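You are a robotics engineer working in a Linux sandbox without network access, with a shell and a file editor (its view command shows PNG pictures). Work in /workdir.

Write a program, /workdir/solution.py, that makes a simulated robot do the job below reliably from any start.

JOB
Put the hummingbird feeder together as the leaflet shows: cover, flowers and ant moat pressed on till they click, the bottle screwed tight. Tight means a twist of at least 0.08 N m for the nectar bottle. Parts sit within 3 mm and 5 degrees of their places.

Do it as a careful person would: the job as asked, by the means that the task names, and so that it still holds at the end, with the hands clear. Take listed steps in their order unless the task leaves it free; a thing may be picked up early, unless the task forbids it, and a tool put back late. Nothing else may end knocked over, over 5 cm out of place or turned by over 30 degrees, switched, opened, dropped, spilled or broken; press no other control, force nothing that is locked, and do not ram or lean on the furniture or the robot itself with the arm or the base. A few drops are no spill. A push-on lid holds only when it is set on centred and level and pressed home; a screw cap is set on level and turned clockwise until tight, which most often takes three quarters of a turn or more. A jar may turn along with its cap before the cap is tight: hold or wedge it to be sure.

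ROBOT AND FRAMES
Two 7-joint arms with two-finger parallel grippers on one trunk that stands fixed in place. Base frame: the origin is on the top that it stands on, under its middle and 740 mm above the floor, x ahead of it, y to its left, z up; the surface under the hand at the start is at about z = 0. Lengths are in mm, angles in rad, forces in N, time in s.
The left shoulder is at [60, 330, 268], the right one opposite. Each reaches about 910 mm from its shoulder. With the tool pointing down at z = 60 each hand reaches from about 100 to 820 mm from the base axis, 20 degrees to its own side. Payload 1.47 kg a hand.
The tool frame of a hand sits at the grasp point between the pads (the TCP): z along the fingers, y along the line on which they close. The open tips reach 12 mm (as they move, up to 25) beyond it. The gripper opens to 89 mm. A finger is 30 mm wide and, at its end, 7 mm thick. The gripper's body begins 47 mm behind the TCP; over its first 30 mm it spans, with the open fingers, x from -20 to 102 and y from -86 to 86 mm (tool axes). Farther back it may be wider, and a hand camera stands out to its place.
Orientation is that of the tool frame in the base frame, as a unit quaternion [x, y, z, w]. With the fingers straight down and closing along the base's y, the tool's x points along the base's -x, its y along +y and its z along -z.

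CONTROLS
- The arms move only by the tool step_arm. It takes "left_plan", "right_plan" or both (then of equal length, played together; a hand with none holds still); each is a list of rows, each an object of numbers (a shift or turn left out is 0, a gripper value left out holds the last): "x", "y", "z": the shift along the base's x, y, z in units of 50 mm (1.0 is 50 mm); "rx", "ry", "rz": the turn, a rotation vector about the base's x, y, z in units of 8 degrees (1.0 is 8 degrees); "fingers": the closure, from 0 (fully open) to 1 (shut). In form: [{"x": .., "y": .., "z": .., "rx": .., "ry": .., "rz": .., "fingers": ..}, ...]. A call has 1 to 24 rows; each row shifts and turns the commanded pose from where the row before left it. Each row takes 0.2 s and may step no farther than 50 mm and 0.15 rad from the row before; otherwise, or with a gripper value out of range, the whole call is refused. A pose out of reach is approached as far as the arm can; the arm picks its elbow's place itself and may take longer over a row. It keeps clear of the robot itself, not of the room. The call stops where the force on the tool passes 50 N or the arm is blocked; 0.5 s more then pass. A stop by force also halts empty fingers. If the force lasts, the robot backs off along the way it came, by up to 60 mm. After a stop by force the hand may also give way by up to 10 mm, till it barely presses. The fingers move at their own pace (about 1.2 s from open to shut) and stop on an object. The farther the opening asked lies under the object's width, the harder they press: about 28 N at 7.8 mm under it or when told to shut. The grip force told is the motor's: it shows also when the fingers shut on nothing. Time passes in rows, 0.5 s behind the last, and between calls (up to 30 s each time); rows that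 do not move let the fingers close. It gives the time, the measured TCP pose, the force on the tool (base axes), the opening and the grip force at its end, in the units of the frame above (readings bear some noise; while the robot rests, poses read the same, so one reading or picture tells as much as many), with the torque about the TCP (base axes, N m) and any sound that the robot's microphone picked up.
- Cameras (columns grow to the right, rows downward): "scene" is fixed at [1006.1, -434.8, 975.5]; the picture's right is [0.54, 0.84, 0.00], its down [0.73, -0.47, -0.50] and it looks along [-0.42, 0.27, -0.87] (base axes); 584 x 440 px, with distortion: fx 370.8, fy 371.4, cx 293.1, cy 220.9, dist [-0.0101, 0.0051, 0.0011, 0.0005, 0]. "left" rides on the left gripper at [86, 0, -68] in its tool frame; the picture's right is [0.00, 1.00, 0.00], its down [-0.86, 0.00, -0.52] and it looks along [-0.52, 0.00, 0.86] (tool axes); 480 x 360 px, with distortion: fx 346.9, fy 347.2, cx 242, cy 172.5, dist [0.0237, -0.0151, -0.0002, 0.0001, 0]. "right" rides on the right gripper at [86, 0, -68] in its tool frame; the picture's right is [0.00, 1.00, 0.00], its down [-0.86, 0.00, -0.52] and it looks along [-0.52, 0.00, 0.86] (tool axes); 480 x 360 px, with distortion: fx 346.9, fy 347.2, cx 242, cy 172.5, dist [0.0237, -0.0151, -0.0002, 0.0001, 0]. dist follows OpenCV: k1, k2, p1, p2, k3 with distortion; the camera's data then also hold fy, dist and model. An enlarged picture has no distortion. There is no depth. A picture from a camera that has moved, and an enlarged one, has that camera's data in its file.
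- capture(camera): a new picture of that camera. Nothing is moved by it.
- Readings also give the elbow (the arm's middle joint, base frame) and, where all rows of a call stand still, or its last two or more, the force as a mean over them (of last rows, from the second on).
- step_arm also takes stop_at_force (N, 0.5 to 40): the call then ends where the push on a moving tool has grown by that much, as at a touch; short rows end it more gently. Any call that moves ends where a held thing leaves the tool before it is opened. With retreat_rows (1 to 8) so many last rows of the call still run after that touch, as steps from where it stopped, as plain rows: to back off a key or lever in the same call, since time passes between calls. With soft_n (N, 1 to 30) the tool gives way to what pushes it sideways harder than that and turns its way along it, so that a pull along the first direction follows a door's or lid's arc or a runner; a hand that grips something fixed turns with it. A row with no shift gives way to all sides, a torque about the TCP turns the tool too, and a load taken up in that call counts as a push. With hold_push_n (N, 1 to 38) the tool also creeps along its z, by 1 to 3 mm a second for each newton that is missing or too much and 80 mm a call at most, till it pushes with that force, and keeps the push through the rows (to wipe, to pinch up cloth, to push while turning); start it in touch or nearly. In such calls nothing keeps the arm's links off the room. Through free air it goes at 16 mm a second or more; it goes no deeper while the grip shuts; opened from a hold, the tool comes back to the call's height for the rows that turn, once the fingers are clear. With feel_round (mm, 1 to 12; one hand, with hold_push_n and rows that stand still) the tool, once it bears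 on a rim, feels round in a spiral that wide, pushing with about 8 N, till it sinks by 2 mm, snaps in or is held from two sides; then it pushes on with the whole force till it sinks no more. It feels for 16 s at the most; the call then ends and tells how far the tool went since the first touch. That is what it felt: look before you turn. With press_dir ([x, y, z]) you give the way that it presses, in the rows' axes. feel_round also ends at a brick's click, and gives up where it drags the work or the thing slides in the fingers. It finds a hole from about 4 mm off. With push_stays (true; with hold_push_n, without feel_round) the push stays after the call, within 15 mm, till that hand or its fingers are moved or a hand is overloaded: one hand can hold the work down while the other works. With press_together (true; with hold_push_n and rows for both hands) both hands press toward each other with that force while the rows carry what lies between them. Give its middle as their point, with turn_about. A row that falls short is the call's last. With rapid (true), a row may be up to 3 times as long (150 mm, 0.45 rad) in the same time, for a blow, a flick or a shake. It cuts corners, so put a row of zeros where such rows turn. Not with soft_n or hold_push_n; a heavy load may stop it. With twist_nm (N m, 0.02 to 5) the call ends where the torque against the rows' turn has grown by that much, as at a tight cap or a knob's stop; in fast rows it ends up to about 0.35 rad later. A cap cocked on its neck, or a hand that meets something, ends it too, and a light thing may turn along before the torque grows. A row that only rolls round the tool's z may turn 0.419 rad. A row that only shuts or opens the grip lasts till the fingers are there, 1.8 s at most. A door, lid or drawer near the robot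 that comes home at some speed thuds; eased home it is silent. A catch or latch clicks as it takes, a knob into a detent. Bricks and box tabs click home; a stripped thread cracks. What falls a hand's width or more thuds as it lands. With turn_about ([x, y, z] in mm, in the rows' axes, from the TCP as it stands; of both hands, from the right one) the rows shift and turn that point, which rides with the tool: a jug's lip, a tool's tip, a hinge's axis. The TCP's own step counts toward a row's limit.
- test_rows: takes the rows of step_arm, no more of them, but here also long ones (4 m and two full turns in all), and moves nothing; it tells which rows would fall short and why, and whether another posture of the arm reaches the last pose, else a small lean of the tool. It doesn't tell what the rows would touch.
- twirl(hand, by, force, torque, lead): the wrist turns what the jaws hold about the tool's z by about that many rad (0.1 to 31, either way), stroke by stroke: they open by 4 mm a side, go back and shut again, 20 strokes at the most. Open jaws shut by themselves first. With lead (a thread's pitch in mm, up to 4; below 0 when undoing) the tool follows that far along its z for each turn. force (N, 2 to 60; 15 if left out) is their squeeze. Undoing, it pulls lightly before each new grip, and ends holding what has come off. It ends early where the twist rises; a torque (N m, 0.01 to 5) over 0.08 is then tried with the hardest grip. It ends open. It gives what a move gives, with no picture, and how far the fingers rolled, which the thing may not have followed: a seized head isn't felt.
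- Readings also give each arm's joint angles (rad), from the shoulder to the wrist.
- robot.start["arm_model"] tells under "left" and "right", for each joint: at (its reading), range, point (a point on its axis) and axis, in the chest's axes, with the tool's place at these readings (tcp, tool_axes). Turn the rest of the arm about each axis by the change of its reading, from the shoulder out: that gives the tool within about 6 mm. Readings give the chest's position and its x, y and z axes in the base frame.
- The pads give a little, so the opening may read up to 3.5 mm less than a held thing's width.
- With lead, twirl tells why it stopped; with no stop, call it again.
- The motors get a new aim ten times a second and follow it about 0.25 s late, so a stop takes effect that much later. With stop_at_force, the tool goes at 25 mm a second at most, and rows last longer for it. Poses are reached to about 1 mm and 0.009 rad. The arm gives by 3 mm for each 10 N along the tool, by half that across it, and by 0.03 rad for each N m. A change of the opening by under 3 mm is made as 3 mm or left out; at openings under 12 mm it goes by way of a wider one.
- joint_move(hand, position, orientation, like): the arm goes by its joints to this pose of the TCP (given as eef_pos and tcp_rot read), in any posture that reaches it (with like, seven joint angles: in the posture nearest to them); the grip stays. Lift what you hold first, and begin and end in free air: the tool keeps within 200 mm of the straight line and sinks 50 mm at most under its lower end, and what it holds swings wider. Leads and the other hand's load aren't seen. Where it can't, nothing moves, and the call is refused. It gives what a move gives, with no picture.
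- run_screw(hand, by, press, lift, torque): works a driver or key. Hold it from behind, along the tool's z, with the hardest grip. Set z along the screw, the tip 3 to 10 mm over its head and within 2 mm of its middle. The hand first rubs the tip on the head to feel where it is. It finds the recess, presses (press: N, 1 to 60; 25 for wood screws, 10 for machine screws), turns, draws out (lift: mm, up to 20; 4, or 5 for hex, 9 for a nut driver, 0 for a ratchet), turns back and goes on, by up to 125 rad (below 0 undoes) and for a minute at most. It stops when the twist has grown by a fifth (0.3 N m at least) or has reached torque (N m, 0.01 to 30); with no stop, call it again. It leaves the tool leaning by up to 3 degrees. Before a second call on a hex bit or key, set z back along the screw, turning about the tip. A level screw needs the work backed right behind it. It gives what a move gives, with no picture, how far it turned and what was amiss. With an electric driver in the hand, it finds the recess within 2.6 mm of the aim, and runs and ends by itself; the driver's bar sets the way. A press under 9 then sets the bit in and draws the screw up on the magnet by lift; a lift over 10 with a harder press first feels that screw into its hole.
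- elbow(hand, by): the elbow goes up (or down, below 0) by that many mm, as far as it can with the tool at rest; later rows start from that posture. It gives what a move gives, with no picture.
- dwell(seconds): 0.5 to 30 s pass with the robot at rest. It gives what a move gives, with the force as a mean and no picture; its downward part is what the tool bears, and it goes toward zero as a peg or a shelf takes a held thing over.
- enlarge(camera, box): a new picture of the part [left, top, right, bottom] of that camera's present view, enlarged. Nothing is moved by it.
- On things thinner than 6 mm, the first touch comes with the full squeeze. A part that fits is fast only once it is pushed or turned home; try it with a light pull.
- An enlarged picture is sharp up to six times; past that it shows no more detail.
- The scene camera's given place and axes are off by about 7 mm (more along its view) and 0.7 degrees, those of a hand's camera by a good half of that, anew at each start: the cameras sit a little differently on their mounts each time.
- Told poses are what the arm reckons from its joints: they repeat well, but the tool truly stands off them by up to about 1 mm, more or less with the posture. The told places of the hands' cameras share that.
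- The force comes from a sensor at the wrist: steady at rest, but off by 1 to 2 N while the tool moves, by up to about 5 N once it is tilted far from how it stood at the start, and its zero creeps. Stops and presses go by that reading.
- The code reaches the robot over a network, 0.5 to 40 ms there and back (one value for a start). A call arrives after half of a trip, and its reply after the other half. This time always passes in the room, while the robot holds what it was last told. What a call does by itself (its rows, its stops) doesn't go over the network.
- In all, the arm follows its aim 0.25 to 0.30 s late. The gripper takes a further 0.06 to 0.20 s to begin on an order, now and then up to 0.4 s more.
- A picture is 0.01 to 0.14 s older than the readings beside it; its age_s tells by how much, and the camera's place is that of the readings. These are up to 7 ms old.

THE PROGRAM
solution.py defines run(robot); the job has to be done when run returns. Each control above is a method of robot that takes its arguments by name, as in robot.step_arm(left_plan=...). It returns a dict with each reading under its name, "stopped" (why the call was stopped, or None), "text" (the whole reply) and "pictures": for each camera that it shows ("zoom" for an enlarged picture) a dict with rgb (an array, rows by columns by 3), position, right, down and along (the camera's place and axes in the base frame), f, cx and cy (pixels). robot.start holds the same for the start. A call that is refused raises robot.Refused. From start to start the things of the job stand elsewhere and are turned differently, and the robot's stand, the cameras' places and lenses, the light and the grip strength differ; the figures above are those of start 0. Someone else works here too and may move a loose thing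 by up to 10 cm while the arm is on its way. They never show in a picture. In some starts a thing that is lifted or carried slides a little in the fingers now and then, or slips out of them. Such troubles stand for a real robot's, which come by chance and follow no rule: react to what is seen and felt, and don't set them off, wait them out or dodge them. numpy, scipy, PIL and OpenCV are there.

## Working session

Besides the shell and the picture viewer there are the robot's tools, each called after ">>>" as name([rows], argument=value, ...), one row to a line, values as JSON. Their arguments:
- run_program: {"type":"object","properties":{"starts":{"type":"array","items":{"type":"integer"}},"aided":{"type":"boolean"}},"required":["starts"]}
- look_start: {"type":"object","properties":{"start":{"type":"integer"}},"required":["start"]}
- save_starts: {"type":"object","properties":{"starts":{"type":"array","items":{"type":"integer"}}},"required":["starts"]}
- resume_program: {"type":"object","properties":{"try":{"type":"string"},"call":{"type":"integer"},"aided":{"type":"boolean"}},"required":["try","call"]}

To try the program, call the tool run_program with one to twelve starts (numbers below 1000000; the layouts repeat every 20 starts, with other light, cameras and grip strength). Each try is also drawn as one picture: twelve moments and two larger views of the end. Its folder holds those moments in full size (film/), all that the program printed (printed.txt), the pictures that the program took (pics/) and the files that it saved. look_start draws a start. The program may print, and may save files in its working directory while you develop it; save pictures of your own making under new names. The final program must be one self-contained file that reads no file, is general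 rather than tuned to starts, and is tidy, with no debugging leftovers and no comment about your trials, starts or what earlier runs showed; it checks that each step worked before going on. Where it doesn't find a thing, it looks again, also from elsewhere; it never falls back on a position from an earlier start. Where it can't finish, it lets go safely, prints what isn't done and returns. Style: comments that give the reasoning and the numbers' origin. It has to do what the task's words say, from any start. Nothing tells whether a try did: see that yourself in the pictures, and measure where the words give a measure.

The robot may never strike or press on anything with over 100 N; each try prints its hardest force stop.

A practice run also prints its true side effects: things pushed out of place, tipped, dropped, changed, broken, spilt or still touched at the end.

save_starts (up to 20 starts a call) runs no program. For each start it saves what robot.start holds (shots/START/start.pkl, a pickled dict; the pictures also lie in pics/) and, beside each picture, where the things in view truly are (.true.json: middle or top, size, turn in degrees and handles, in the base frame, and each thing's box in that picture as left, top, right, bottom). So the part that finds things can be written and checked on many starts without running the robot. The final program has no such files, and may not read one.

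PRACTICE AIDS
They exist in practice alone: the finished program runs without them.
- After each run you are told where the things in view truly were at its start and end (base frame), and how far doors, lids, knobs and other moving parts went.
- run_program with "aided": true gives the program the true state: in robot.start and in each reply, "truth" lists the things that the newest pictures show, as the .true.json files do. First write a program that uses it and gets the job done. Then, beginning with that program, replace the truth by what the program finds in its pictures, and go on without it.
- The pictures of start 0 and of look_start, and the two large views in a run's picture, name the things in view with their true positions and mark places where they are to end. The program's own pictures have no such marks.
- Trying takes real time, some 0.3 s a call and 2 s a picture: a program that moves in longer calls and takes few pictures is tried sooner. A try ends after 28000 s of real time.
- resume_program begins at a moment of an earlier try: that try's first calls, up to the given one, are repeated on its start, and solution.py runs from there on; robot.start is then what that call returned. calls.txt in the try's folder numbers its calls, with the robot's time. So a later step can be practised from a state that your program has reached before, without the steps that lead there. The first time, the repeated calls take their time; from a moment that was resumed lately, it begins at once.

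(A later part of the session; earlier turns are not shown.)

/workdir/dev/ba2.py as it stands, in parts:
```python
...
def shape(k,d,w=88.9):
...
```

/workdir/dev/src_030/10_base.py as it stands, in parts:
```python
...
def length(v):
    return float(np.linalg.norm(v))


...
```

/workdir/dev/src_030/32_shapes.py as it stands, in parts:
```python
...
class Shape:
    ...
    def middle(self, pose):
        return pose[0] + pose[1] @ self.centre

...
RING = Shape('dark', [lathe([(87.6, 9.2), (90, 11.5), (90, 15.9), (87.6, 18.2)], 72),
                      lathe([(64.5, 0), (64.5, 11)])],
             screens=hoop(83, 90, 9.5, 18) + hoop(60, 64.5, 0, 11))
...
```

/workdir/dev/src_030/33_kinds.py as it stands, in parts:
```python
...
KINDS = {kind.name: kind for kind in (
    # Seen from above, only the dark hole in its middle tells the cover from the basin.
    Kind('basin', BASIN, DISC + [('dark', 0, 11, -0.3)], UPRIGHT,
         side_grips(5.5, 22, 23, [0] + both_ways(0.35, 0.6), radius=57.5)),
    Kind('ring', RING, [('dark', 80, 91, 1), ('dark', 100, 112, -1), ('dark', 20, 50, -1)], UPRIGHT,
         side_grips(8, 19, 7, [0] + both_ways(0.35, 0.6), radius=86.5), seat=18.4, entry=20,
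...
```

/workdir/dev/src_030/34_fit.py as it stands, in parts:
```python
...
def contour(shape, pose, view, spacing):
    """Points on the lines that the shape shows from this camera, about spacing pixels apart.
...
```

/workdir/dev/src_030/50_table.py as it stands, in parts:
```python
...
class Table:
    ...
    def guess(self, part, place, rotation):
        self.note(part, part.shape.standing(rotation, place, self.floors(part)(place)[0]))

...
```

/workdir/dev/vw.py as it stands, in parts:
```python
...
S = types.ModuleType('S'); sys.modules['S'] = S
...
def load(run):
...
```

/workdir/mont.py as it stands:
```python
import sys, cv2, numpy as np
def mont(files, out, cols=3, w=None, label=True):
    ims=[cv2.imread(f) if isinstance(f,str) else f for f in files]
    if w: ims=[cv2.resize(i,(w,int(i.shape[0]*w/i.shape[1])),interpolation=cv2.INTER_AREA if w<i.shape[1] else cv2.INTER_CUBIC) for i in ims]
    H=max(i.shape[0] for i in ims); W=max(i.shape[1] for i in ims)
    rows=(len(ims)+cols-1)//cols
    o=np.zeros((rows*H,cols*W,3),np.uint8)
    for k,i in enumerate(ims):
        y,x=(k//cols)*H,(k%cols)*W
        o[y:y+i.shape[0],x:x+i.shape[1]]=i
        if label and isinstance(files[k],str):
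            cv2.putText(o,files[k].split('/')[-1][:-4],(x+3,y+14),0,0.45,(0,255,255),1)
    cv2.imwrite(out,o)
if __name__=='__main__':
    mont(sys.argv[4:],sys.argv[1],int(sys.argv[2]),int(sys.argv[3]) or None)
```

```bash
cd /workdir; cat dev/lg.sh; grep -E "SEE|PRINT|SPOT|HAND|PLAN|STOP|REFUSED|snap|pop|thud" runs/030_start32/log.txt | awk '$1>370' | cut -c1-190
```

```text
#!/bin/bash
# lg.sh run from to [width]
awk -v a=$2 -v b=$3 '$1+0>=a && $1+0<=b' /workdir/runs/$1/log.txt | sed 's/  */ /g; s/\[ /[/g; s/STOP stopped.*hand): the force on the tool changed.*/TOUCH/; s/ Tz [-0-9.]*//; s/array//' | cut -c1-${4:-140}
377.0   #296 roll<screw<screw_in l [ 325.3 -235.2  131. ] tilt 0 F [-0.3  0.1  0.4] Tz 0.02 w 54.0 q7 -0.88 15 STOP stopped in row 11 (left hand): the torque grew by the amount asked; the co
384.8 SEE identify moat v75 [ 189.2 -346.7   27.9] tilt 0.0 low -0.1 share 1.00 err [-0.8  0.3 -0.1] tilt 0 
384.8 PLAN moat ('left', 'grip 1', array([ 324.1, -229. ,  152. ]), 0.0, True) cpu 0.2
387.4 SEE confirm moat v76 [ 189.7 -346.1   27.6] tilt 0.0 low -0.4 share 0.96 err [-0.3  0.9 -0.4] tilt 0 
387.4 PRINT the ant moat: the moat has shifted out of this grip's reach
394.4 SEE identify moat v77 [ 189.3 -346.3   27.9] tilt 0.0 low -0.2 share 0.97 err [-0.7  0.7 -0.1] tilt 0 
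394.4 PLAN moat ('right', 'grip 3', array([ 324.1, -229. ,  152. ]), 0.0, True) cpu 0.4
403.8 SEE confirm moat v78 [ 186.6 -346.    27.9] tilt 0.0 low -0.1 share 0.97 err [-3.4  1.  -0.1] tilt 0 
409.8 HAND moat v79 d [ 2.2 -0.  -1.8] [-0.   0.7  0. ] share 0.98 err [-1.8  1.2  0.5] tilt 0 
412.4 HAND moat v80 d [ 2.2  0.1 -1.8] [ 0.   0.9 -0.1] share 1.00 err [-1.4  1.3  1.1] tilt 1 
412.4 SEE follow cover v81 [ 324.1 -229.    45. ] tilt 0.0 low 30.0 share 0.00 err [ 0.1  7.  -0. ] tilt 0 LOW
422.0 SEE identify cover v82 [ 324.8 -219.    45. ] tilt 0.0 low 30.0 share 0.46 err [ 0.8 17.   0. ] tilt 0 LOW
424.7 SPOT cover [ 330.1 -223.    45. ] v83
427.6 SEE identify cover v84 [ 332.8 -229.6   45. ] tilt 0.0 low 30.0 share 0.41 err [ 8.8  6.4 -0. ] tilt 0 LOW
429.2 SPOT cover [ 326.1 -219.    45. ] v85
431.7 SEE identify cover v86 [ 325.4 -219.6   45. ] tilt 0.0 low 30.0 share 0.48 err [ 1.4 16.4 -0. ] tilt 0 LOW
466.5 SPOT cover [-114.  -78.   45.] v96
479.9 SEE identify cover v105 [-139.8  -16.5   45. ] tilt 0.0 low 30.0 share 0.00 err [-463.8  219.5   -0. ] tilt 0 LOW
479.9 SPOT cover [ -98. -426.   45.] v96
486.5 REFUSED joint_move joint_move<leg<reach it found no way there; nothing moved
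486.5 REFUSED joint_move joint_move<leg<leg it found no way there; nothing moved
487.4 REFUSED joint_move joint_move<leg<leg it found no way there; nothing moved
488.2 REFUSED joint_move joint_move<leg<leg it found no way there; nothing moved
495.4 SEE identify cover v106 [-118.4 -379.4   45. ] tilt 0.0 low 30.0 share 0.14 err [-442.4 -143.4    0. ] tilt 0 LOW
495.4 SPOT cover [ 774. -394.   45.] v96
495.4 REFUSED joint_move joint_move<leg<reach it found no way there; nothing moved
505.2 REFUSED joint_move joint_move<leg<leg it found no way there; nothing moved
506.1 REFUSED joint_move joint_move<leg<leg it found no way there; nothing moved
507.0 REFUSED joint_move joint_move<leg<leg it found no way there; nothing moved
507.0 SPOT cover [ 330. -226.   45.] v96
520.9 SEE identify cover v107 [ 334.3 -229.1   49.6] tilt 3.1 low 31.1 share 0.41 err [10.3  6.9  4.6] tilt 0 LOW
520.9 SPOT cover [ 330. -226.   45.] v96
522.2 SEE identify cover v108 [ 332.6 -229.8   45. ] tilt 0.0 low 30.0 share 0.44 err [ 8.6  6.2 -0. ] tilt 0 LOW
522.2 PRINT the ant moat: the cover is nowhere to be seen
538.5 SEE identify moat v109 [234.4 -44.2  28.2] tilt 0.0 low 0.2 share 1.00 err [-0.6 -0.2  0.2] tilt 0 
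538.5 PLAN moat ('left', 'grip 0', array([ 324.1, -229. ,  152. ]), 0.0, True) cpu 0.3
552.1 SEE confirm moat v110 [234.7 -44.3  27.7] tilt 0.0 low -0.3 share 0.98 err [-0.3 -0.3 -0.3] tilt 0 
558.3 HAND moat v111 d [-0.5  0.   0.5] [-0.   0.1  0. ] share 0.96 err [-0.4 -0.5 -0.6] tilt 0 
561.6 HAND moat v112 d [-0.6  0.   0.5] [-0.1  0.2 -0.1] share 0.96 err [ 0.3 -0.5 -0.6] tilt 0 
561.6 SEE follow cover v113 [ 324.7 -233.3   45. ] tilt 0.0 low 30.0 share 0.80 err [0.7 2.7 0. ] tilt 0 
561.6 SEE follow bottle v114 [ 323.6 -235.5  104.6] tilt 0.1 low 44.6 share 0.96 err [-0.4  0.5 -0.4] tilt 0 
566.4   #430 feel<lower<insert l [ 323.8 -235.3  192.3] tilt 0 F [-0.3  0.1  0.9] Tz 0.01 w 54.4 q7 -2.31  STOP stopped in row 1 (left hand): the force on the tool changed by as much as was 
572.6   #438 line<shift<press l [ 324.  -234.9  187.4] tilt 1 F [-0.6  0.2 23.2] Tz -0.08 w 54.0 q7 -2.31   heard: snap
579.7 PRINT The feeder is assembled.
```

```bash
cd /workdir && cat > dev/moves.py <<'E'
"""parts that moved while not touched: from the logged truth"""
import pickle,glob,numpy as np,sys
for f in sorted(glob.glob('/workdir/runs/0[123]*_start*/views.pkl')):
    last={}; out=[]; first=None
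    with open(f,'rb') as fh:
        while True:
            try: k,d=pickle.load(fh)
            except Exception: break
            if k!='view': continue
            for t in d['truth']:
                n=t['name']
                if 'flower' in n or 'leaflet' in n: continue
                c=np.array(t['centre'],float); 
                if n not in last: last[n]=[c,True]
                elif last[n][1] and np.linalg.norm(c-last[n][0])>8:
                    if abs(c[2]-last[n][0][2])<3 and np.linalg.norm(c-last[n][0])<110: out.append('%s t%.0f %s by %s'%(n.split()[-1],d['t'],last[n][0][:2],(c-last[n][0])[:2]))
                    last[n][1]=False
    if out: print(f.split('/')[3],out)
E
python3 dev/moves.py
```

```text
016_start0 ['bottle t509 [  43. -188.] by [-91.  -5.]']
016_start1 ['ring t52 [ 681. -142.] by [ 55. -47.]', 'board t636 [ 153. -110.] by [-27.   6.]']
016_start2 ['basin t56 [194. 195.] by [40. 84.]']
016_start7 ['basin t595 [253. 237.] by [2. 9.]']
017_start10 ['basin t303 [413. 233.] by [ 8. -5.]']
017_start13 ['ring t80 [295.  10.] by [-48. -26.]']
017_start16 ['bottle t316 [ -20. -189.] by [-7. -5.]']
017_start18 ['basin t263 [500. -70.] by [ 9. -2.]']
017_start8 ['basin t269 [476. -63.] by [2. 8.]']
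017_start9 ['bottle t116 [370. 532.] by [-41.  60.]']
026_start1 ['bottle t108 [ 203. -191.] by [-97. -25.]']
026_start15 ['moat t267 [479. 187.] by [17.  0.]']
026_start17 ['cover t106 [ 338. -258.] by [-52. -53.]']
026_start3 ['moat t345 [242.  94.] by [-48.  71.]']
026_start4 ['moat t121 [339. 464.] by [ -2. -73.]']
026_start9 ['basin t48 [217. 215.] by [-49. -24.]']
027_start26 ['ring t71 [361.  22.] by [-25. -69.]']
027_start27 ['ring t51 [271.  -3.] by [16. 55.]', 'basin t286 [253. 237.] by [10. -8.]']
027_start30 ['basin t306 [413. 233.] by [ 8. -2.]']
027_start31 ['basin t319 [422. 135.] by [11.  1.]']
027_start32 ['basin t62 [ 262. -205.] by [ 67. -15.]', 'board t416 [ -65. -116.] by [-56.  -2.]']
027_start38 ['moat t132 [337.   6.] by [20. 63.]', 'basin t348 [500. -70.] by [11.  3.]']
027_start39 ['cover t104 [ 401. -244.] by [ 6. -6.]']
030_start28 ['basin t568 [476. -63.] by [ 7. -5.]']
030_start40 ['cover t84 [ 872. -249.] by [69. 21.]']
030_start41 ['basin t429 [ 450. -144.] by [ 9. -1.]']
030_start48 ['moat t246 [734.  71.] by [ -7. -60.]']
030_start49 ['basin t50 [217. 215.] by [-45. -38.]']
```

```bash
cd /workdir && ls runs/030_start32/ov | sed -n '/08[0-9]/p;/1[01][0-9]/p' | tr '\n' ' '; python3 mont.py v/a.png 3 480 runs/030_start32/ov/081_* runs/030_start32/ov/082_* runs/030_start32/ov/084_* runs/030_start32/ov/086_* runs/030_start32/ov/108_* runs/030_start32/ov/113_*; grep calib runs/030_start32/log.txt
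```

```text
080_hand_moat.jpg 081_follow_cover.jpg 082_identify_cover.jpg 084_identify_cover.jpg 086_identify_cover.jpg 105_identify_cover.jpg 106_identify_cover.jpg 107_identify_cover.jpg 108_identify_cover.jpg 109_identify_moat.jpg 110_confirm_moat.jpg 111_hand_moat.jpg 112_hand_moat.jpg 113_follow_cover.jpg 114_follow_bottle.jpg   5.8 calib left [ 5.7  3.7 -3.9] 0.99
 24.1 calib right [  2.7  -0.7 -11.2] 0.99
```

View /workdir/v/a.png

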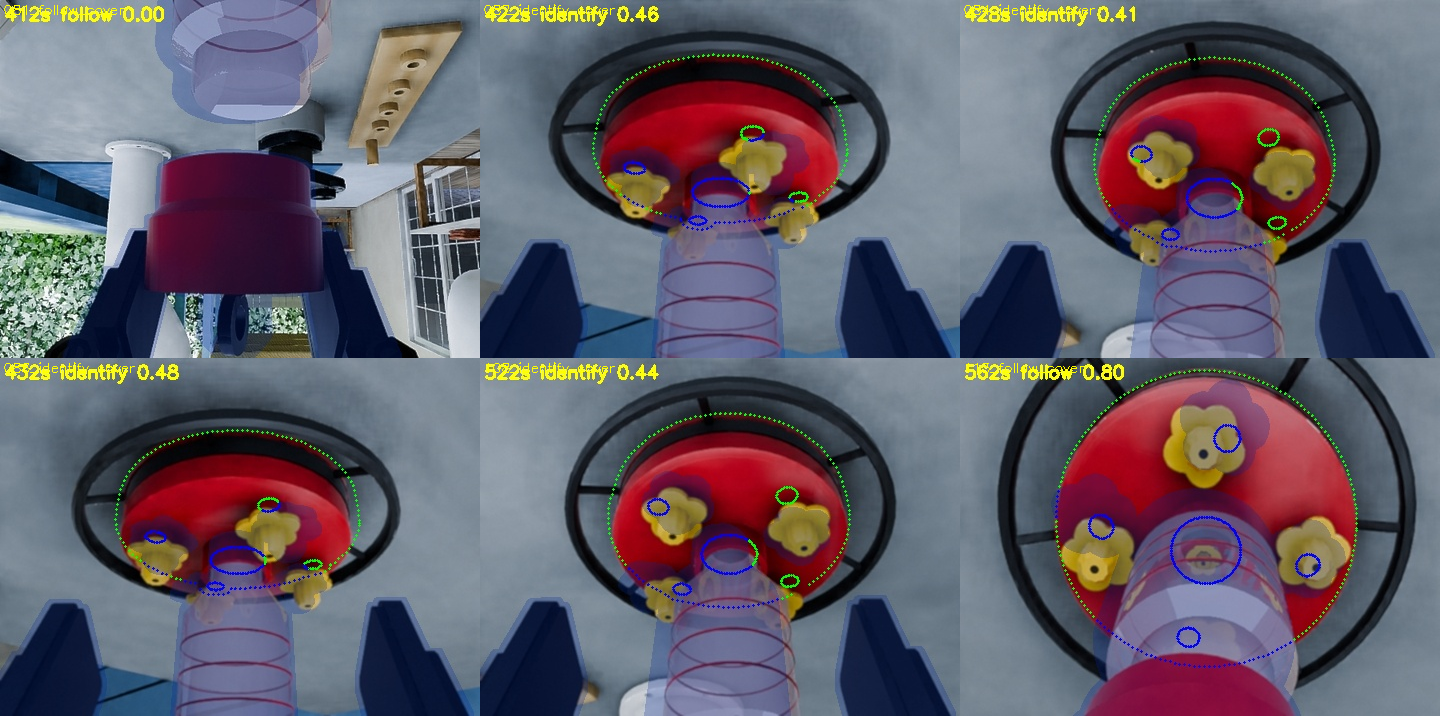

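```bash
cd /workdir && for r in runs/02[67]_* runs/030_*; do echo -n "$(basename $r): "; awk '/PLAN moat.*True/{g=$4" "$6} /SEE follow (cover|bottle)/ && g {for(i=1;i<=NF;i++) if($i=="share") s=s" "$4"="$(i+1)} END{print g, s}' $r/log.txt; done
```

```text
026_start0: ('left', 0', 
026_start1: ('left', 0', 
026_start12:  
026_start14: ('right', 0', 
026_start15: ('left', 0', 
026_start16: ('right', 0', 
026_start17: ('left', 0', 
026_start2: ('left', 0', 
026_start3: ('left', 1', 
026_start4: ('left', 0', 
026_start5: ('right', 0', 
026_start9: ('left', 0', 
027_start20: ('left', 0',  cover=0.92 bottle=0.88
027_start23: ('left', 0',  cover=0.96 bottle=0.91
027_start26: ('left', 0',  cover=0.85 bottle=0.85
027_start27: ('left', 0',  cover=0.84 bottle=0.87
027_start28:  
027_start30: ('left', 0',  cover=0.89 bottle=0.90
027_start31: ('right', 0',  cover=0.90 bottle=0.95
027_start32:  
027_start33: ('right', 1',  cover=0.68 bottle=0.91
027_start36: ('left', 0',  cover=0.94 bottle=0.95
027_start38: ('right', 0',  cover=0.93 bottle=0.96 cover=0.91 bottle=0.99
027_start39: ('left', 0',  cover=0.91 bottle=0.99
030_start28: ('left', 1',  cover=0.76 bottle=0.71
030_start32: ('left', 0',  cover=0.00 cover=0.80 bottle=0.96
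030_start40:  
030_start41: ('left', 0',  cover=0.93 bottle=0.90 cover=0.91 bottle=0.82 cover=0.92 bottle=0.87 cover=0.95 bottle=0.81 cover=0.93 bottle=0.85 cover=0.98 bottle=0.87
030_start42: ('left', 1',  cover=0.64 bottle=0.92
030_start43: ('left', 0',  cover=0.98 bottle=0.93
030_start44: ('left', 0',  cover=0.99 bottle=0.96 cover=0.93 bottle=0.98
030_start45: ('left', 0',  cover=0.76 bottle=0.88
030_start48: ('right', 0',  cover=0.93 bottle=0.93
030_start49: ('left', 0',  cover=0.93 bottle=0.91
030_start52: ('left', 1',  cover=0.79 bottle=0.96
030_start56: ('left', 0',  cover=0.91 bottle=1.00 cover=0.91 bottle=0.99
```

```bash
cd /workdir && grep -E "SEE|PRINT|SPOT|HAND|PLAN|STOP st.*left the|REFUSED|snap|pop|thud" runs/030_start42/log.txt | grep -v "SEE follow\|confirm" | cut -c1-170 | sed 's/  */ /g'
```

```text
 33.8 SPOT basin [194. 194. 19.2] v12
 33.8 SPOT ring [386. 62. 9.1] v12
 33.8 SPOT cover [ 306. -222. 15.] v12
 33.8 SPOT bottle [334. 446. 27.] v12
 33.8 SPOT moat [414. 322. 28.] v12
 33.8 SPOT board [202. 530. 27.5] v12
 33.8 SPOT flower [170. 562. 24.4] v12
 33.8 SPOT flower [398. 514. 12.3] v12
 33.8 SPOT flower [386. 378. 12.3] v12
 33.8 SPOT flower [170. 70. 12.3] v12
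 33.8 SEE refine_board board v9 [195.7 536.5 27.5] tilt 0.0 low -0.0 share 0.95 
 44.5 SEE identify basin v23 [194.6 194.6 19.1] tilt 0.0 low -0.1 share 1.00 err [ 0.6 -0.4 -0.9] tilt 0 
 44.5 PLAN basin ('right', 'grip 0', array([220., -60., 0.]), 0.0, False) cpu 0.2
 54.1 HAND basin v25 d [0.6 0.6 0.4] [ 0. -0.1 0.3] share 0.97 err [ 1.4 -0.8 -1.3] tilt 0 
 63.5 SEE identify basin v26 [218.2 -59.5 19.4] tilt 0.0 low 0.2 share 0.96 err [-0.8 0.5 -0.6] tilt 0 
 65.9 SEE identify ring v27 [385.7 60.4 9.1] tilt 0.0 low -0.0 share 1.00 err [-0.3 0.4 -0.9] tilt 0 
 65.9 PLAN ring ('right', 'grip 0', array([218.2, -59.5, 18.4]), 0.0, True) cpu 0.2
 75.4 HAND ring v29 d [ 6.7 -0.8 -3.8] [-0.8 -0.8 -0.6] share 0.95 err [-10.9 -0.2 31.4] tilt 18 
 77.5 HAND ring v30 d [-0.1 0. -0.1] [-0. 0.3 -0.1] share 0.97 err [-10.6 -1.4 29.5] tilt 16 
 86.3 SEE identify basin v32 [166.5 -74.2 19.2] tilt 0.0 low 0.0 share -0.06 err [49.5 83.8 -0.8] tilt 0 LOW
 88.3 SPOT basin [ 112.2 -161.5 19.2] v33
 93.8 SEE identify basin v34 [ 117.1 -159.1 19.1] tilt 0.0 low -0.2 share 0.98 err [ 0.1 -1.1 -0.9] tilt 0 
104.0 HAND ring v35 d [-1. -0.1 -1.7] [-0.1 -0.2 0.1] share 0.94 err [-8.8 -0.5 8.2] tilt 1 
109.9 HAND ring v36 d [-1.9 -0. -1.6] [-0.1 0.9 -0.1] share 0.96 err [-7.5 -0.4 5.3] tilt 1 
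115.8 HAND ring v38 d [-1.8 -0. -1.6] [-0.1 0.9 -0.1] share 0.91 err [-7.1 -0.3 3.9] tilt 2 
121.7 HAND ring v40 d [-1.5 -0.1 -1.7] [-0.1 0. -0.1] share 0.92 err [-7.7 -1.1 3.4] tilt 2 
129.8 HAND ring v42 d [-7.6 0.6 1.5] [ 0.9 6.1 -0.9] share 0.97 err [-1.5 0.2 -2.2] tilt 4 
137.3 HAND ring v44 d [-0.2 -0.1 0. ] [-0. -0.1 -0.1] share 0.99 err [-1.6 -0.1 -1.7] tilt 5 
154.5 SEE identify ring v46 [ 124.5 -158. 27.2] tilt 0.1 low 18.1 share 0.99 err [-0.5 -1. -0.8] tilt 0 
156.8 SEE identify cover v47 [ 303.3 -222.1 14.7] tilt 0.1 low -0.4 share 0.99 err [-0.7 -0.1 -0.3] tilt 0 
156.8 PLAN cover ('left', 'grip 1', array([ 123.1, -155.1, 30. ]), 0.0, True) cpu 0.4
167.8 HAND cover v49 d [ 0.2 -0.1 0.5] [-0. 0.7 -0.6] share 0.95 err [-0.7 0.1 -0.1] tilt 0 
169.4 HAND cover v50 d [ 0.2 -0.1 0.4] [ 0. 0.9 -0.4] share 0.85 err [-0.9 0.3 -0.5] tilt 1 
182.4 SEE identify ring v52 [ 125.4 -157.5 27.2] tilt 0.1 low 18.1 share 0.93 err [ 0.4 -0.5 -0.8] tilt 0 
194.4 HAND cover v53 d [ 0.6 -0. 0.5] [-0. 0.1 -0. ] share 0.70 err [ 0.1 -1.1 -0.6] tilt 2 
204.3 #179 line<shift<press l [ 127.4 -158.3 71.9] tilt 22 F [-0.7 2.5 30.7] Tz -0.06 w 38.0 q7 -0.95 heard: snap
212.2 SEE identify flower v54 [166.5 563. 24.3] tilt 0.0 low 12.0 share 0.99 err [ 0.5 0. -0.7] tilt 0 
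212.2 SEE refine_board board v55 [194.2 541.2 27.5] tilt 0.0 low -0.1 share 0.97 err [ 0.2 2.2 -0.5] tilt 0 
212.2 PLAN flower ('left', 'grip 1', array([ 155.7, -127.2, 45. ]), 0.0, True) cpu 0.2
225.1 HAND flower v57 d [-0.4 0. -0. ] [ 0. -0.2 -0.3] share 0.87 err [ 0.6 -0.5 -0.3] tilt 1 
230.4 HAND flower v58 d [ 0.3 -0. -0.6] [ 0. 0.3 -0.4] share 0.97 err [-0.3 0.3 0.3] tilt 0 
237.6 #204 line<shift<press l [ 149.3 -120.5 86.2] tilt 15 F [-0.8 1.7 9.3] Tz 0.0 w 14.1 q7 -1.74 heard: snap
244.8 SEE identify flower v60 [394.6 521.8 12.2] tilt 0.0 low -0.1 share 0.97 err [ 0.6 -0.2 -0.8] tilt 0 
244.8 PLAN flower ('left', 'grip 1', array([ 163.3, -180.1, 45. ]), 0.0, True) cpu 0.2
254.5 HAND flower v62 d [-0.6 -0. 0.2] [ 0. -0.2 -0.2] share 0.86 err [ 0.6 0.1 -0.1] tilt 0 
260.0 HAND flower v63 d [ 0. -0. -0.4] [ 0. 0. -0.2] share 0.88 err [-0.7 -0.7 -0.1] tilt 0 
267.0 #228 line<shift<press l [ 165.2 -180.4 86.8] tilt 15 F [-0.6 2. 8.8] Tz -0.03 w 14.1 q7 -1.77 heard: snap
272.6 SEE identify flower v65 [383.7 380.8 12.3] tilt 0.0 low -0.1 share 0.97 err [ 0.7 -0.2 -0.7] tilt 0 
272.6 SEE identify moat v66 [414.6 321.9 27.8] tilt 0.0 low -0.2 share 0.66 err [-0.4 0.9 -0.2] tilt 0 
272.6 SEE identify bottle v67 [349.7 444.1 27. ] tilt 89.8 low -0.0 share 0.69 err [ 0.7 0.1 -0. ] tilt 90 
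272.6 PLAN flower ('left', 'grip 1', array([ 90.1, -135.8, 45. ]), 0.0, True) cpu 0.1
282.3 HAND flower v69 d [ 0.1 0. -0.5] [ 0. -0. -0.3] share 0.86 err [ 0.4 -0. 0.1] tilt 0 
286.9 HAND flower v70 d [-0. 0. -0.3] [-0.1 0.1 0.8] share 0.96 err [-0.4 -1. -0.3] tilt 1 
293.8 #253 line<shift<press l [ 92.8 -137.4 86.2] tilt 14 F [-0.7 1.1 9. ] Tz 0.0 w 13.7 q7 -1.17 heard: snap
298.3 SEE identify flower v72 [162.6 66.1 12.1] tilt 0.0 low -0.2 share 1.00 err [-0.4 -0.9 -0.9] tilt 0 
298.3 PLAN flower ('left', 'grip 3', array([ 104.3, -195.8, 45. ]), 0.0, True) cpu 0.3
307.6 HAND flower v74 d [-0.6 -0.1 0.3] [ 0. -0.2 -0.3] share 0.75 err [-0.5 -0.7 -0.9] tilt 0 
310.6 HAND flower v75 d [-0.6 -0.1 0.3] [ 0. 0. -0.1] share 0.76 err [-1. -0.4 -0.3] tilt 0 
316.9 #276 line<shift<press l [ 109.5 -193.1 87.1] tilt 29 F [0.5 0.3 8.4] Tz -0.03 w 14.1 q7 -1.40 heard: snap
323.9 SEE identify bottle v77 [349.3 443.2 26.9] tilt 89.8 low -0.2 share 0.98 err [ 0.3 -0.8 -0.1] tilt 90 
323.9 PLAN bottle ('left', 'grip 1', array([ 128.7, -159. , 44.5]), 0.0, True) cpu 0.2
338.4 HAND bottle v79 d [ 0.2 -0.1 0.7] [-0. 0.2 0.7] share 0.95 err [-1.6 -1. -0.8] tilt 90 
338.4 REFUSED joint_move joint_move<leg<reach it found no way there; nothing moved
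345.4 HAND bottle v80 d [ 1.5 -0.1 -1.2] [-0. 1. -0.] share 0.99 err [-0.2 -0.5 -0.7] tilt 1 
357.6 SEE identify cover v82 [ 131.4 -162.4 45.2] tilt 0.0 low 30.1 share 0.96 err [ 1.4 -0.4 0.2] tilt 0 
370.7 HAND bottle v83 d [ 0.8 -0.2 -0.3] [ 0. 1.3 -0.3] share 0.92 err [-0.8 -0.5 0.6] tilt 1 
378.3 HAND bottle v84 d [ 2. -0.1 -0.4] [-0.2 2.8 -0.3] share 0.99 err [-0.9 -0.1 -0.6] tilt 1 
385.3 SEE identify cover v86 [ 131.3 -161.5 45. ] tilt 0.0 low 30.0 share 0.93 err [1.3 0.5 0. ] tilt 0 
392.7 HAND bottle v87 d [ 5.4 -0.5 2.7] [-0.2 1. 0.5] share 0.97 err [-0.2 -0.2 0. ] tilt 1 
468.3 SEE identify moat v89 [415.5 320.9 27.8] tilt 0.0 low -0.2 share 1.00 err [ 0.5 -0.1 -0.2] tilt 0 
468.3 PLAN moat ('left', 'grip 0', array([ 132.9, -161.2, 152. ]), 0.0, True) cpu 0.2
476.6 HAND moat v91 d [-0.5 -0.1 0.3] [ 0. 0.3 -0.1] share 1.00 err [-0.1 -1.4 -0.2] tilt 0 
479.4 REFUSED joint_move joint_move<leg<reach it found no way there; nothing moved
479.4 REFUSED joint_move joint_move<leg<leg it found no way there; nothing moved
479.4 REFUSED joint_move joint_move<leg<leg it found no way there; nothing moved
479.4 REFUSED joint_move joint_move<leg<leg it found no way there; nothing moved
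479.4 REFUSED joint_move joint_move<leg<reach it found no way there; nothing moved
479.4 REFUSED joint_move joint_move<leg<leg it found no way there; nothing moved
479.4 REFUSED joint_move joint_move<leg<leg it found no way there; nothing moved
479.4 REFUSED joint_move joint_move<leg<leg it found no way there; nothing moved
479.4 REFUSED joint_move joint_move<leg<reach it found no way there; nothing moved
479.4 REFUSED joint_move joint_move<leg<leg it found no way there; nothing moved
479.4 REFUSED joint_move joint_move<leg<leg it found no way there; nothing moved
479.4 REFUSED joint_move joint_move<leg<leg it found no way there; nothing moved
479.4 REFUSED joint_move joint_move<leg<reach it found no way there; nothing moved
479.4 REFUSED joint_move joint_move<leg<leg it found no way there; nothing moved
479.4 REFUSED joint_move joint_move<leg<leg it found no way there; nothing moved
479.4 REFUSED joint_move joint_move<leg<leg it found no way there; nothing moved
479.4 PRINT the ant moat: the left hand finds no way there
490.2 SEE identify moat v92 [309.5 -61.7 27.8] tilt 0.0 low -0.2 share 0.98 err [-0.5 -1.7 -0.2] tilt 0 
490.2 PLAN moat ('left', 'grip 1', array([ 132.9, -161.2, 152. ]), 0.0, True) cpu 0.3
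498.7 HAND moat v94 d [-1.1 -0. 1.3] [-0. 0.3 0.1] share 0.93 err [-1.5 -0.9 -0.8] tilt 0 
503.1 HAND moat v95 d [-1. -0.1 1.1] [-0. 0.4 0.3] share 0.92 err [-1.2 -1.4 -0. ] tilt 0 
511.0 #404 line<shift<press l [ 134.6 -159.4 194.5] tilt 24 F [-0.1 2.3 17.2] Tz -0.02 w 55.6 q7 -1.74 heard: snap
517.7 PRINT The feeder is assembled.
```

```bash
cd /workdir && dev/lg.sh 030_start42 66 155 170; python3 mont.py v/a.png 3 480 runs/030_start42/ov/02[89]_* runs/030_start42/ov/03[0-9]_* runs/030_start42/ov/04[0-2]_*
```

```text
 68.3 #63 fingers<pick<bring r [382.7 66. 175.5] tilt 16 F [-0.8 0.8 0. ] w 18.9 q7 -1.51 
 69.7 #64 joint_move<leg<reach r [430.6 134.3 86.8] tilt 0 F [-0.1 0.1 -0.2] w 18.9 q7 -1.69 
 69.7 SEE confirm ring v28 [385.4 59.9 9.1] tilt 0.1 low -0.0 share 1.00 err [-0.6 -0.1 -0.9] tilt 0 
 70.5 #66 line<pick<bring r [430.8 133.1 77.2] tilt 0 F [-0.1 0. 0.1] w 18.9 q7 -1.68 
 72.9 #67 feel<pick<bring r [430.9 134. 31.2] tilt 0 F [0.3 0. 0.2] w 18.9 q7 -1.70 
 74.3 #68 fingers<pick<bring r [430.2 133.6 31.3] tilt 0 F [-0.2 0.1 -0.1] w 7.6 q7 -1.70 
 75.4 #69 line<lift<pick r [430.3 134.4 86.7] tilt 0 F [-0.2 0.3 -0.3] w 8.8 q7 -1.69 
 75.4 HAND ring v29 d [6.7 -0.8 -3.8] [-0.8 -0.8 -0.6] share 0.95 err [-10.9 -0.2 31.4] tilt 18 
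 77.5 #71 joint_move<leg<reach r [257.5 18.5 89.4] tilt 1 F [0. 0.3 -0.2] w 8.8 q7 -1.70 
 77.5 HAND ring v30 d [-0.1 0. -0.1] [-0. 0.3 -0.1] share 0.97 err [-10.6 -1.4 29.5] tilt 16 
 77.5 SEE follow basin v31 [219. -59.2 19.2] tilt 0.0 low 0.0 share 0.12 err [102. 98.8 -0.8] tilt 0 LOW
 80.1 #74 joint_move<leg<leg r [441.3 -208.9 341.5] tilt 1 F [0. 0.3 -0.3] w 8.8 q7 -1.60 
 81.7 #75 joint_move<leg<leg r [248.7 -420.7 557.5] tilt 0 F [-0.1 0.1 -0.5] w 8.8 q7 -1.50 
 84.5 #76 joint_move<leg<leg l [447.9 256.2 378.9] tilt 0 F [0.2 -0.1 -0.3] w 88.8 q7 1.39 
 86.3 #77 joint_move<leg<leg l [201.4 -86.6 155. ] tilt 1 F [0.5 -0.2 0.2] w 88.8 q7 0.87 
 86.3 SEE identify basin v32 [166.5 -74.2 19.2] tilt 0.0 low 0.0 share -0.06 err [49.5 83.8 -0.8] tilt 0 LOW
 88.3 #79 joint_move<leg<reach l [196.9 -94.6 297. ] tilt 16 F [0.1 0.2 -0.2] w 88.8 q7 1.04 
 88.3 SPOT basin [112.2 -161.5 19.2] v33
 90.6 #81 joint_move<leg<reach l [190.8 -134. 335.3] tilt 13 F [0. 0.2 0. ] w 88.8 q7 -0.09 
 92.5 #82 joint_move<leg<reach l [176.8 -160.9 251.8] tilt 13 F [0.3 -0.4 0.2] w 88.8 q7 -1.17 
 93.8 #83 joint_move<leg<reach l [177.3 -161.4 141.9] tilt 13 F [0.3 0. 0.4] w 88.8 q7 -1.11 
 93.8 SEE identify basin v34 [117.1 -159.1 19.1] tilt 0.0 low -0.2 share 0.98 err [0.1 -1.1 -0.9] tilt 0 
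 96.7 #85 joint_move<leg<leg l [471.1 225.7 385.6] tilt 7 F [0.3 0.1 0.2] w 88.8 q7 -1.16 
 98.6 #86 joint_move<leg<leg l [189.6 493.9 557.6] tilt 0 F [0.3 -0.1 0. ] w 88.8 q7 -1.20 
100.5 #87 joint_move<leg<reach r [249.4 -420.4 597.6] tilt 0 F [0. 0.2 -0.5] w 8.4 q7 -1.50 
102.2 #88 joint_move<leg<leg r [372.3 -181.3 358.8] tilt 0 F [-0.3 0.1 -0.3] w 7.6 q7 -1.65 
104.0 #89 joint_move<leg<leg r [122.8 -72. 89.7] tilt 1 F [0.1 0.5 -0.1] w 6.3 q7 -1.82 
104.0 HAND ring v35 d [-1. -0.1 -1.7] [-0.1 -0.2 0.1] share 0.94 err [-8.8 -0.5 8.2] tilt 1 
105.0 dwell [0.2, 0.1, 0.4] [-0.2, 0.4, -0.3]
106.2 #92 feel<lower<insert r [122.8 -71.8 74.9] tilt 1 F [-0.2 0. -0.3] w 6.3 q7 -1.83 
107.2 #93 feel<lower<insert r [123. -71.7 70.6] tilt 1 F [-0.2 0.2 -0.4] w 6.3 q7 -1.83 TOUCH
108.0 #94 line<lower<insert r [122.8 -71.8 79.7] tilt 1 F [0.1 0.5 -0.5] w 6.3 q7 -1.83 
109.0 dwell [0.2, 0.2, 0.3] [-0.2, 0.3, -0.7]
109.9 #96 line<lower<insert r [122.1 -71.1 87.6] tilt 1 F [-0.1 0.2 -0.6] w 6.3 q7 -1.84 
109.9 HAND ring v36 d [-1.9 -0. -1.6] [-0.1 0.9 -0.1] share 0.96 err [-7.5 -0.4 5.3] tilt 1 
109.9 SEE follow basin v37 [117. -157.8 19.3] tilt 0.1 low 0.0 share 1.00 err [-0. 0.2 -0.7] tilt 0 
111.0 dwell [0.4, 0.1, 0.3] [0.0, 0.2, -0.3]
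112.1 #100 feel<lower<insert r [121. -70.4 75. ] tilt 1 F [-0.1 0.2 -0.1] w 6.3 q7 -1.81 
113.2 #101 feel<lower<insert r [121.3 -69.5 70.4] tilt 1 F [-0.1 0.1 -0.3] w 6.3 q7 -1.80 TOUCH
114.0 #102 line<lower<insert r [121.4 -69.7 78.7] tilt 1 F [-0.1 0. -0.6] w 6.3 q7 -1.80 
115.0 dwell [0.1, 0.1, 0.2] [-0.1, 0.2, -0.8]
115.8 #104 line<lower<insert r [120.8 -70.6 87.5] tilt 1 F [0. 0.3 -0.8] w 6.3 q7 -1.82 
115.8 HAND ring v38 d [-1.8 -0. -1.6] [-0.1 0.9 -0.1] share 0.91 err [-7.1 -0.3 3.9] tilt 2 
115.8 SEE follow basin v39 [116.8 -157.5 19.3] tilt 0.1 low 0.0 share 0.97 err [-0.2 0.5 -0.7] tilt 0 
117.0 dwell [0.2, 0.1, 0.1] [-0.2, 0.3, -0.6]
118.1 #108 feel<lower<insert r [123. -70. 75.8] tilt 1 F [-0.3 0.1 -0.3] w 6.3 q7 -1.81 
119.2 #109 feel<lower<insert r [123.4 -70.2 70.4] tilt 1 F [-0.2 0.1 -0.3] w 6.3 q7 -1.82 TOUCH
120.0 #110 line<lower<insert r [123.3 -69.5 78.5] tilt 1 F [-0.3 0.1 -0.7] w 6.3 q7 -1.82 
121.0 dwell [0.3, 0.2, 0.3] [-0.4, 0.1, -0.3]
121.7 #112 line<lower<insert r [122.9 -70.4 87.3] tilt 1 F [-0.5 0.2 -0.5] w 6.3 q7 -1.82 
121.7 HAND ring v40 d [-1.5 -0.1 -1.7] [-0.1 0. -0.1] share 0.92 err [-7.7 -1.1 3.4] tilt 2 
121.7 SEE follow basin v41 [117. -157.7 19.3] tilt 0.1 low 0.0 share 1.00 err [0. 0.3 -0.7] tilt 0 
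123.0 dwell [0.3, 0.1, 0.3] [-0.3, 0.2, -0.7]
124.1 #116 feel<lower<insert r [119.1 -69.9 75.8] tilt 1 F [0.1 0.5 -0.3] w 6.3 q7 -1.83 
125.3 #117 feel<lower<insert r [118. -70.5 69. ] tilt 1 F [-0.1 0.1 -0.1] w 6.3 q7 -1.83 TOUCH
127.1 #118 feel<lower<insert r [118.4 -69.1 47.5] tilt 1 F [-0.4 0. 0.8] w 6.7 q7 -1.83 TOUCH
127.9 #119 line<lower<insert r [118.3 -69.3 55. ] tilt 1 F [-0.2 0.1 -0.5] w 6.7 q7 -1.83 
128.9 dwell [0.3, -0.2, 0.3] [-0.2, 0.3, -0.6]
129.8 #121 line<lower<insert r [119.3 -69.9 88.2] tilt 1 F [-0.2 0.1 -0.3] w 6.7 q7 -1.83 
129.8 HAND ring v42 d [-7.6 0.6 1.5] [0.9 6.1 -0.9] share 0.97 err [-1.5 0.2 -2.2] tilt 4 
129.8 SEE follow basin v43 [121.8 -157.4 19.2] tilt 0.0 low 0.0 share 0.84 err [-0.2 0.6 -0.8] tilt 0 
131.0 dwell [0.3, -0.1, 0.2] [0.1, 0.0, -0.5]
131.9 #125 feel<lower<insert r [116.8 -68.4 79.8] tilt 5 F [-0.1 -0.3 -0.2] w 6.3 q7 -1.69 
132.8 #126 feel<lower<insert r [118.3 -68.8 72.1] tilt 5 F [-0.5 -0.5 -0.3] w 6.3 q7 -1.68 
134.6 #127 feel<lower<insert r [117.2 -68.7 51.5] tilt 5 F [0.1 0.1 -0.2] w 6.7 q7 -1.66 TOUCH
135.3 #128 line<lower<insert r [117.4 -67.7 59.2] tilt 5 F [-0.2 -0.1 -0.6] w 6.7 q7 -1.67 
136.3 dwell [0.2, 0.0, 0.4] [0.0, -0.2, -0.6]
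137.3 #130 line<lower<insert r [118.1 -68.7 92.3] tilt 5 F [-0.2 -0.2 -0.6] w 6.7 q7 -1.71 
137.3 HAND ring v44 d [-0.2 -0.1 0. ] [-0. -0.1 -0.1] share 0.99 err [-1.6 -0.1 -1.7] tilt 5 
137.3 SEE follow basin v45 [123.1 -155.1 19.3] tilt 0.0 low 0.0 share 0.77 err [-0.9 0.9 -0.7] tilt 0 
138.4 dwell [0.4, 0.2, 0.4] [-0.2, -0.2, -0.6]
139.5 #134 feel<lower<insert r [118.4 -71.1 79.7] tilt 5 F [0.1 -0.1 -0.5] w 6.3 q7 -1.70 
140.4 #135 feel<lower<insert r [117.4 -70.7 72.5] tilt 5 F [0. -0.1 -0.5] w 6.3 q7 -1.69 
142.2 #136 feel<lower<insert r [117.6 -71. 50.4] tilt 5 F [-0.3 -0.1 0.7] w 6.7 q7 -1.68 TOUCH
143.4 #137 fingers<release<lay_ring r [118.7 -70.6 50.2] tilt 5 F [0.1 -0.1 -0.2] w 18.9 q7 -1.67 
144.4 #138 line<release<lay_ring r [111.6 -71.8 105.3] tilt 5 F [-0.3 -0.1 -0.2] w 18.9 q7 -1.71 
147.1 #139 joint_move<leg<reach r [343.3 -181.9 561.4] tilt 3 F [0.1 0.2 0.1] w 18.9 q7 -1.62 
149.7 #140 joint_move<leg<reach r [249.8 -421.3 558. ] tilt 0 F [-0.3 0. 0.2] w 18.9 q7 -1.50 
152.5 #141 joint_move<leg<leg l [448.8 242.6 399.8] tilt 1 F [0.4 -0.1 -0.2] w 88.8 q7 -1.54 
154.5 #142 joint_move<leg<leg l [162. -131.1 186.9] tilt 1 F [-0.2 0.2 0.3] w 88.8 q7 -1.92 
154.5 SEE identify ring v46 [124.5 -158. 27.2] tilt 0.1 low 18.1 share 0.99 err [-0.5 -1. -0.8] tilt 0 
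```

View /workdir/v/a.png

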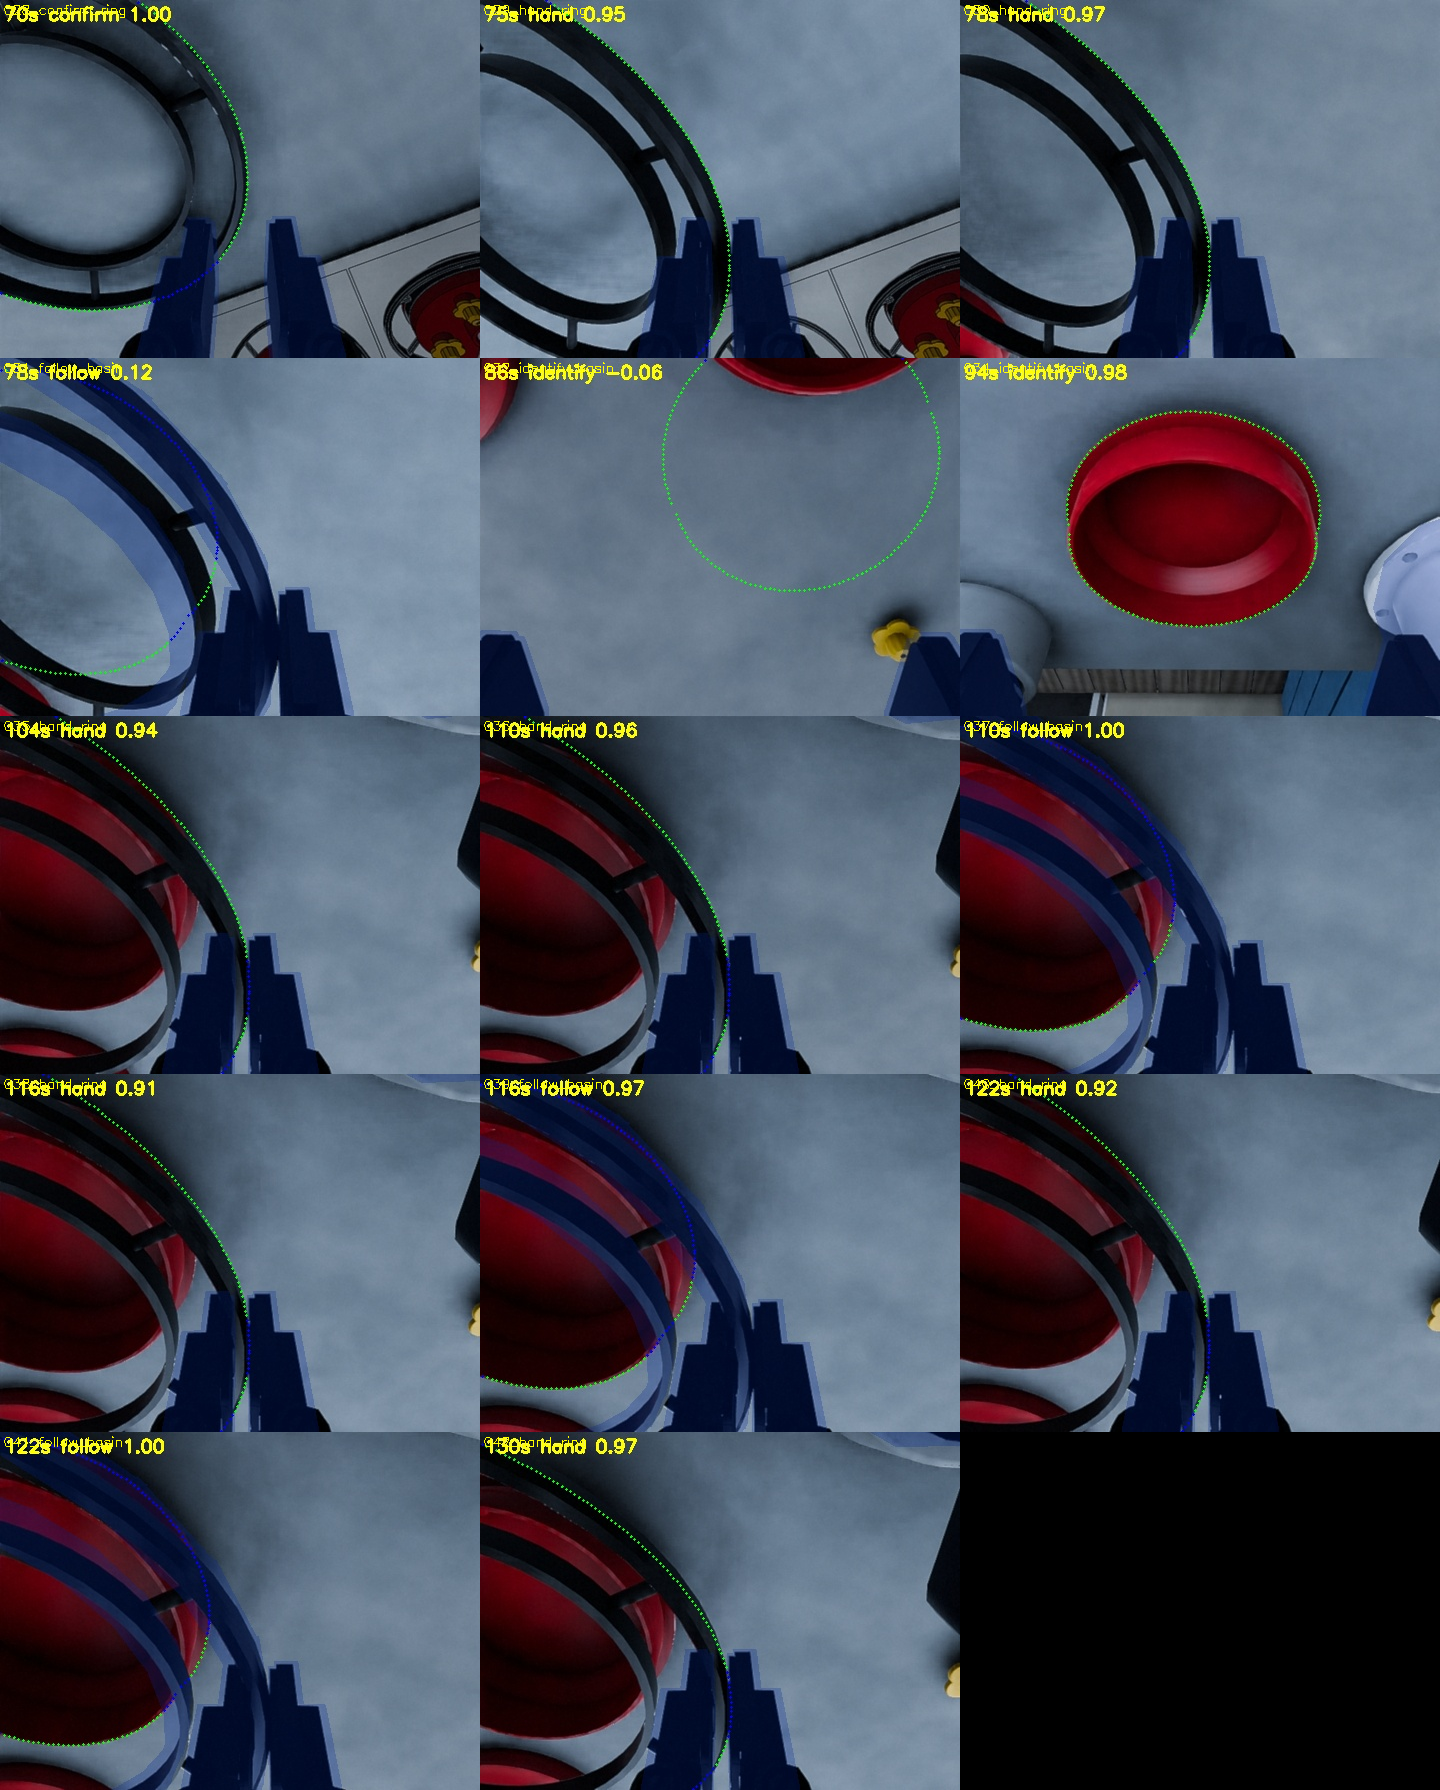

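```bash
cd /workdir
cat > dev/r1.py <<'E'
"""collects ring views (in hand, identify, confirm) with truth into one pickle"""
from vw import *
out=[]
for run in sorted(glob.glob('/workdir/runs/02[67]_*')+glob.glob('/workdir/runs/030_*')):
    run=run.split('/')[-1]; V,F=load(run); guess={}
    for f in F:
        if f['name'].startswith('guess_'): guess[f['id']]=f['pose']; continue
        d=V[f['id']]; name=f['name'].split('_')[-1]
        T=[t for t in d['truth'] if name in t['name']]
        if not T or name in('board',): continue
        t=min(T,key=lambda t:S.length(t['centre']-S.KINDS[name].shape.middle(f['pose'])))
        out.append(dict(run=run,id=f['id'],what=f['name'],pose=f['pose'],guess=guess.get(f['id']),mask=f['mask'],view=d,truth=t,text=f['text']))
pickle.dump(out,open('/workdir/dev/fits.pkl','wb')); print(len(out))
import collections; print(collections.Counter(o['what'] for o in out))
E
cd dev && python3 r1.py && ls -la fits.pkl && python3 -c "
import pickle
o=pickle.load(open('/workdir/dev/fits.pkl','rb')); print(o[0]['truth'])"
```

```text
1968
Counter({'hand_flower': 294, 'identify_flower': 227, 'follow_cover': 171, 'confirm_flower': 158, 'hand_bottle': 101, 'track_cover': 92, 'identify_cover': 88, 'identify_ring': 83, 'hand_moat': 82, 'hand_ring': 79, 'hand_cover': 79, 'identify_bottle': 77, 'identify_basin': 67, 'identify_moat': 52, 'confirm_bottle': 49, 'confirm_cover': 40, 'confirm_moat': 39, 'confirm_ring': 32, 'follow_basin': 30, 'follow_bottle': 29, 'confirm_basin': 27, 'hand_basin': 24, 'follow_ring': 23, 'track_ring': 13, 'track_basin': 12})
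-rw-r--r-- 1 agent agent 485455031 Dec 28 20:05 fits.pkl
{'name': 'feeder basin', 'centre': [432.0, -124.0, 20.0], 'size': [132.0, 132.0, 40.0], 'yaw': -155.0, 'tilt': 0, 'foot_top_z': [0.0, 40.0]}
```

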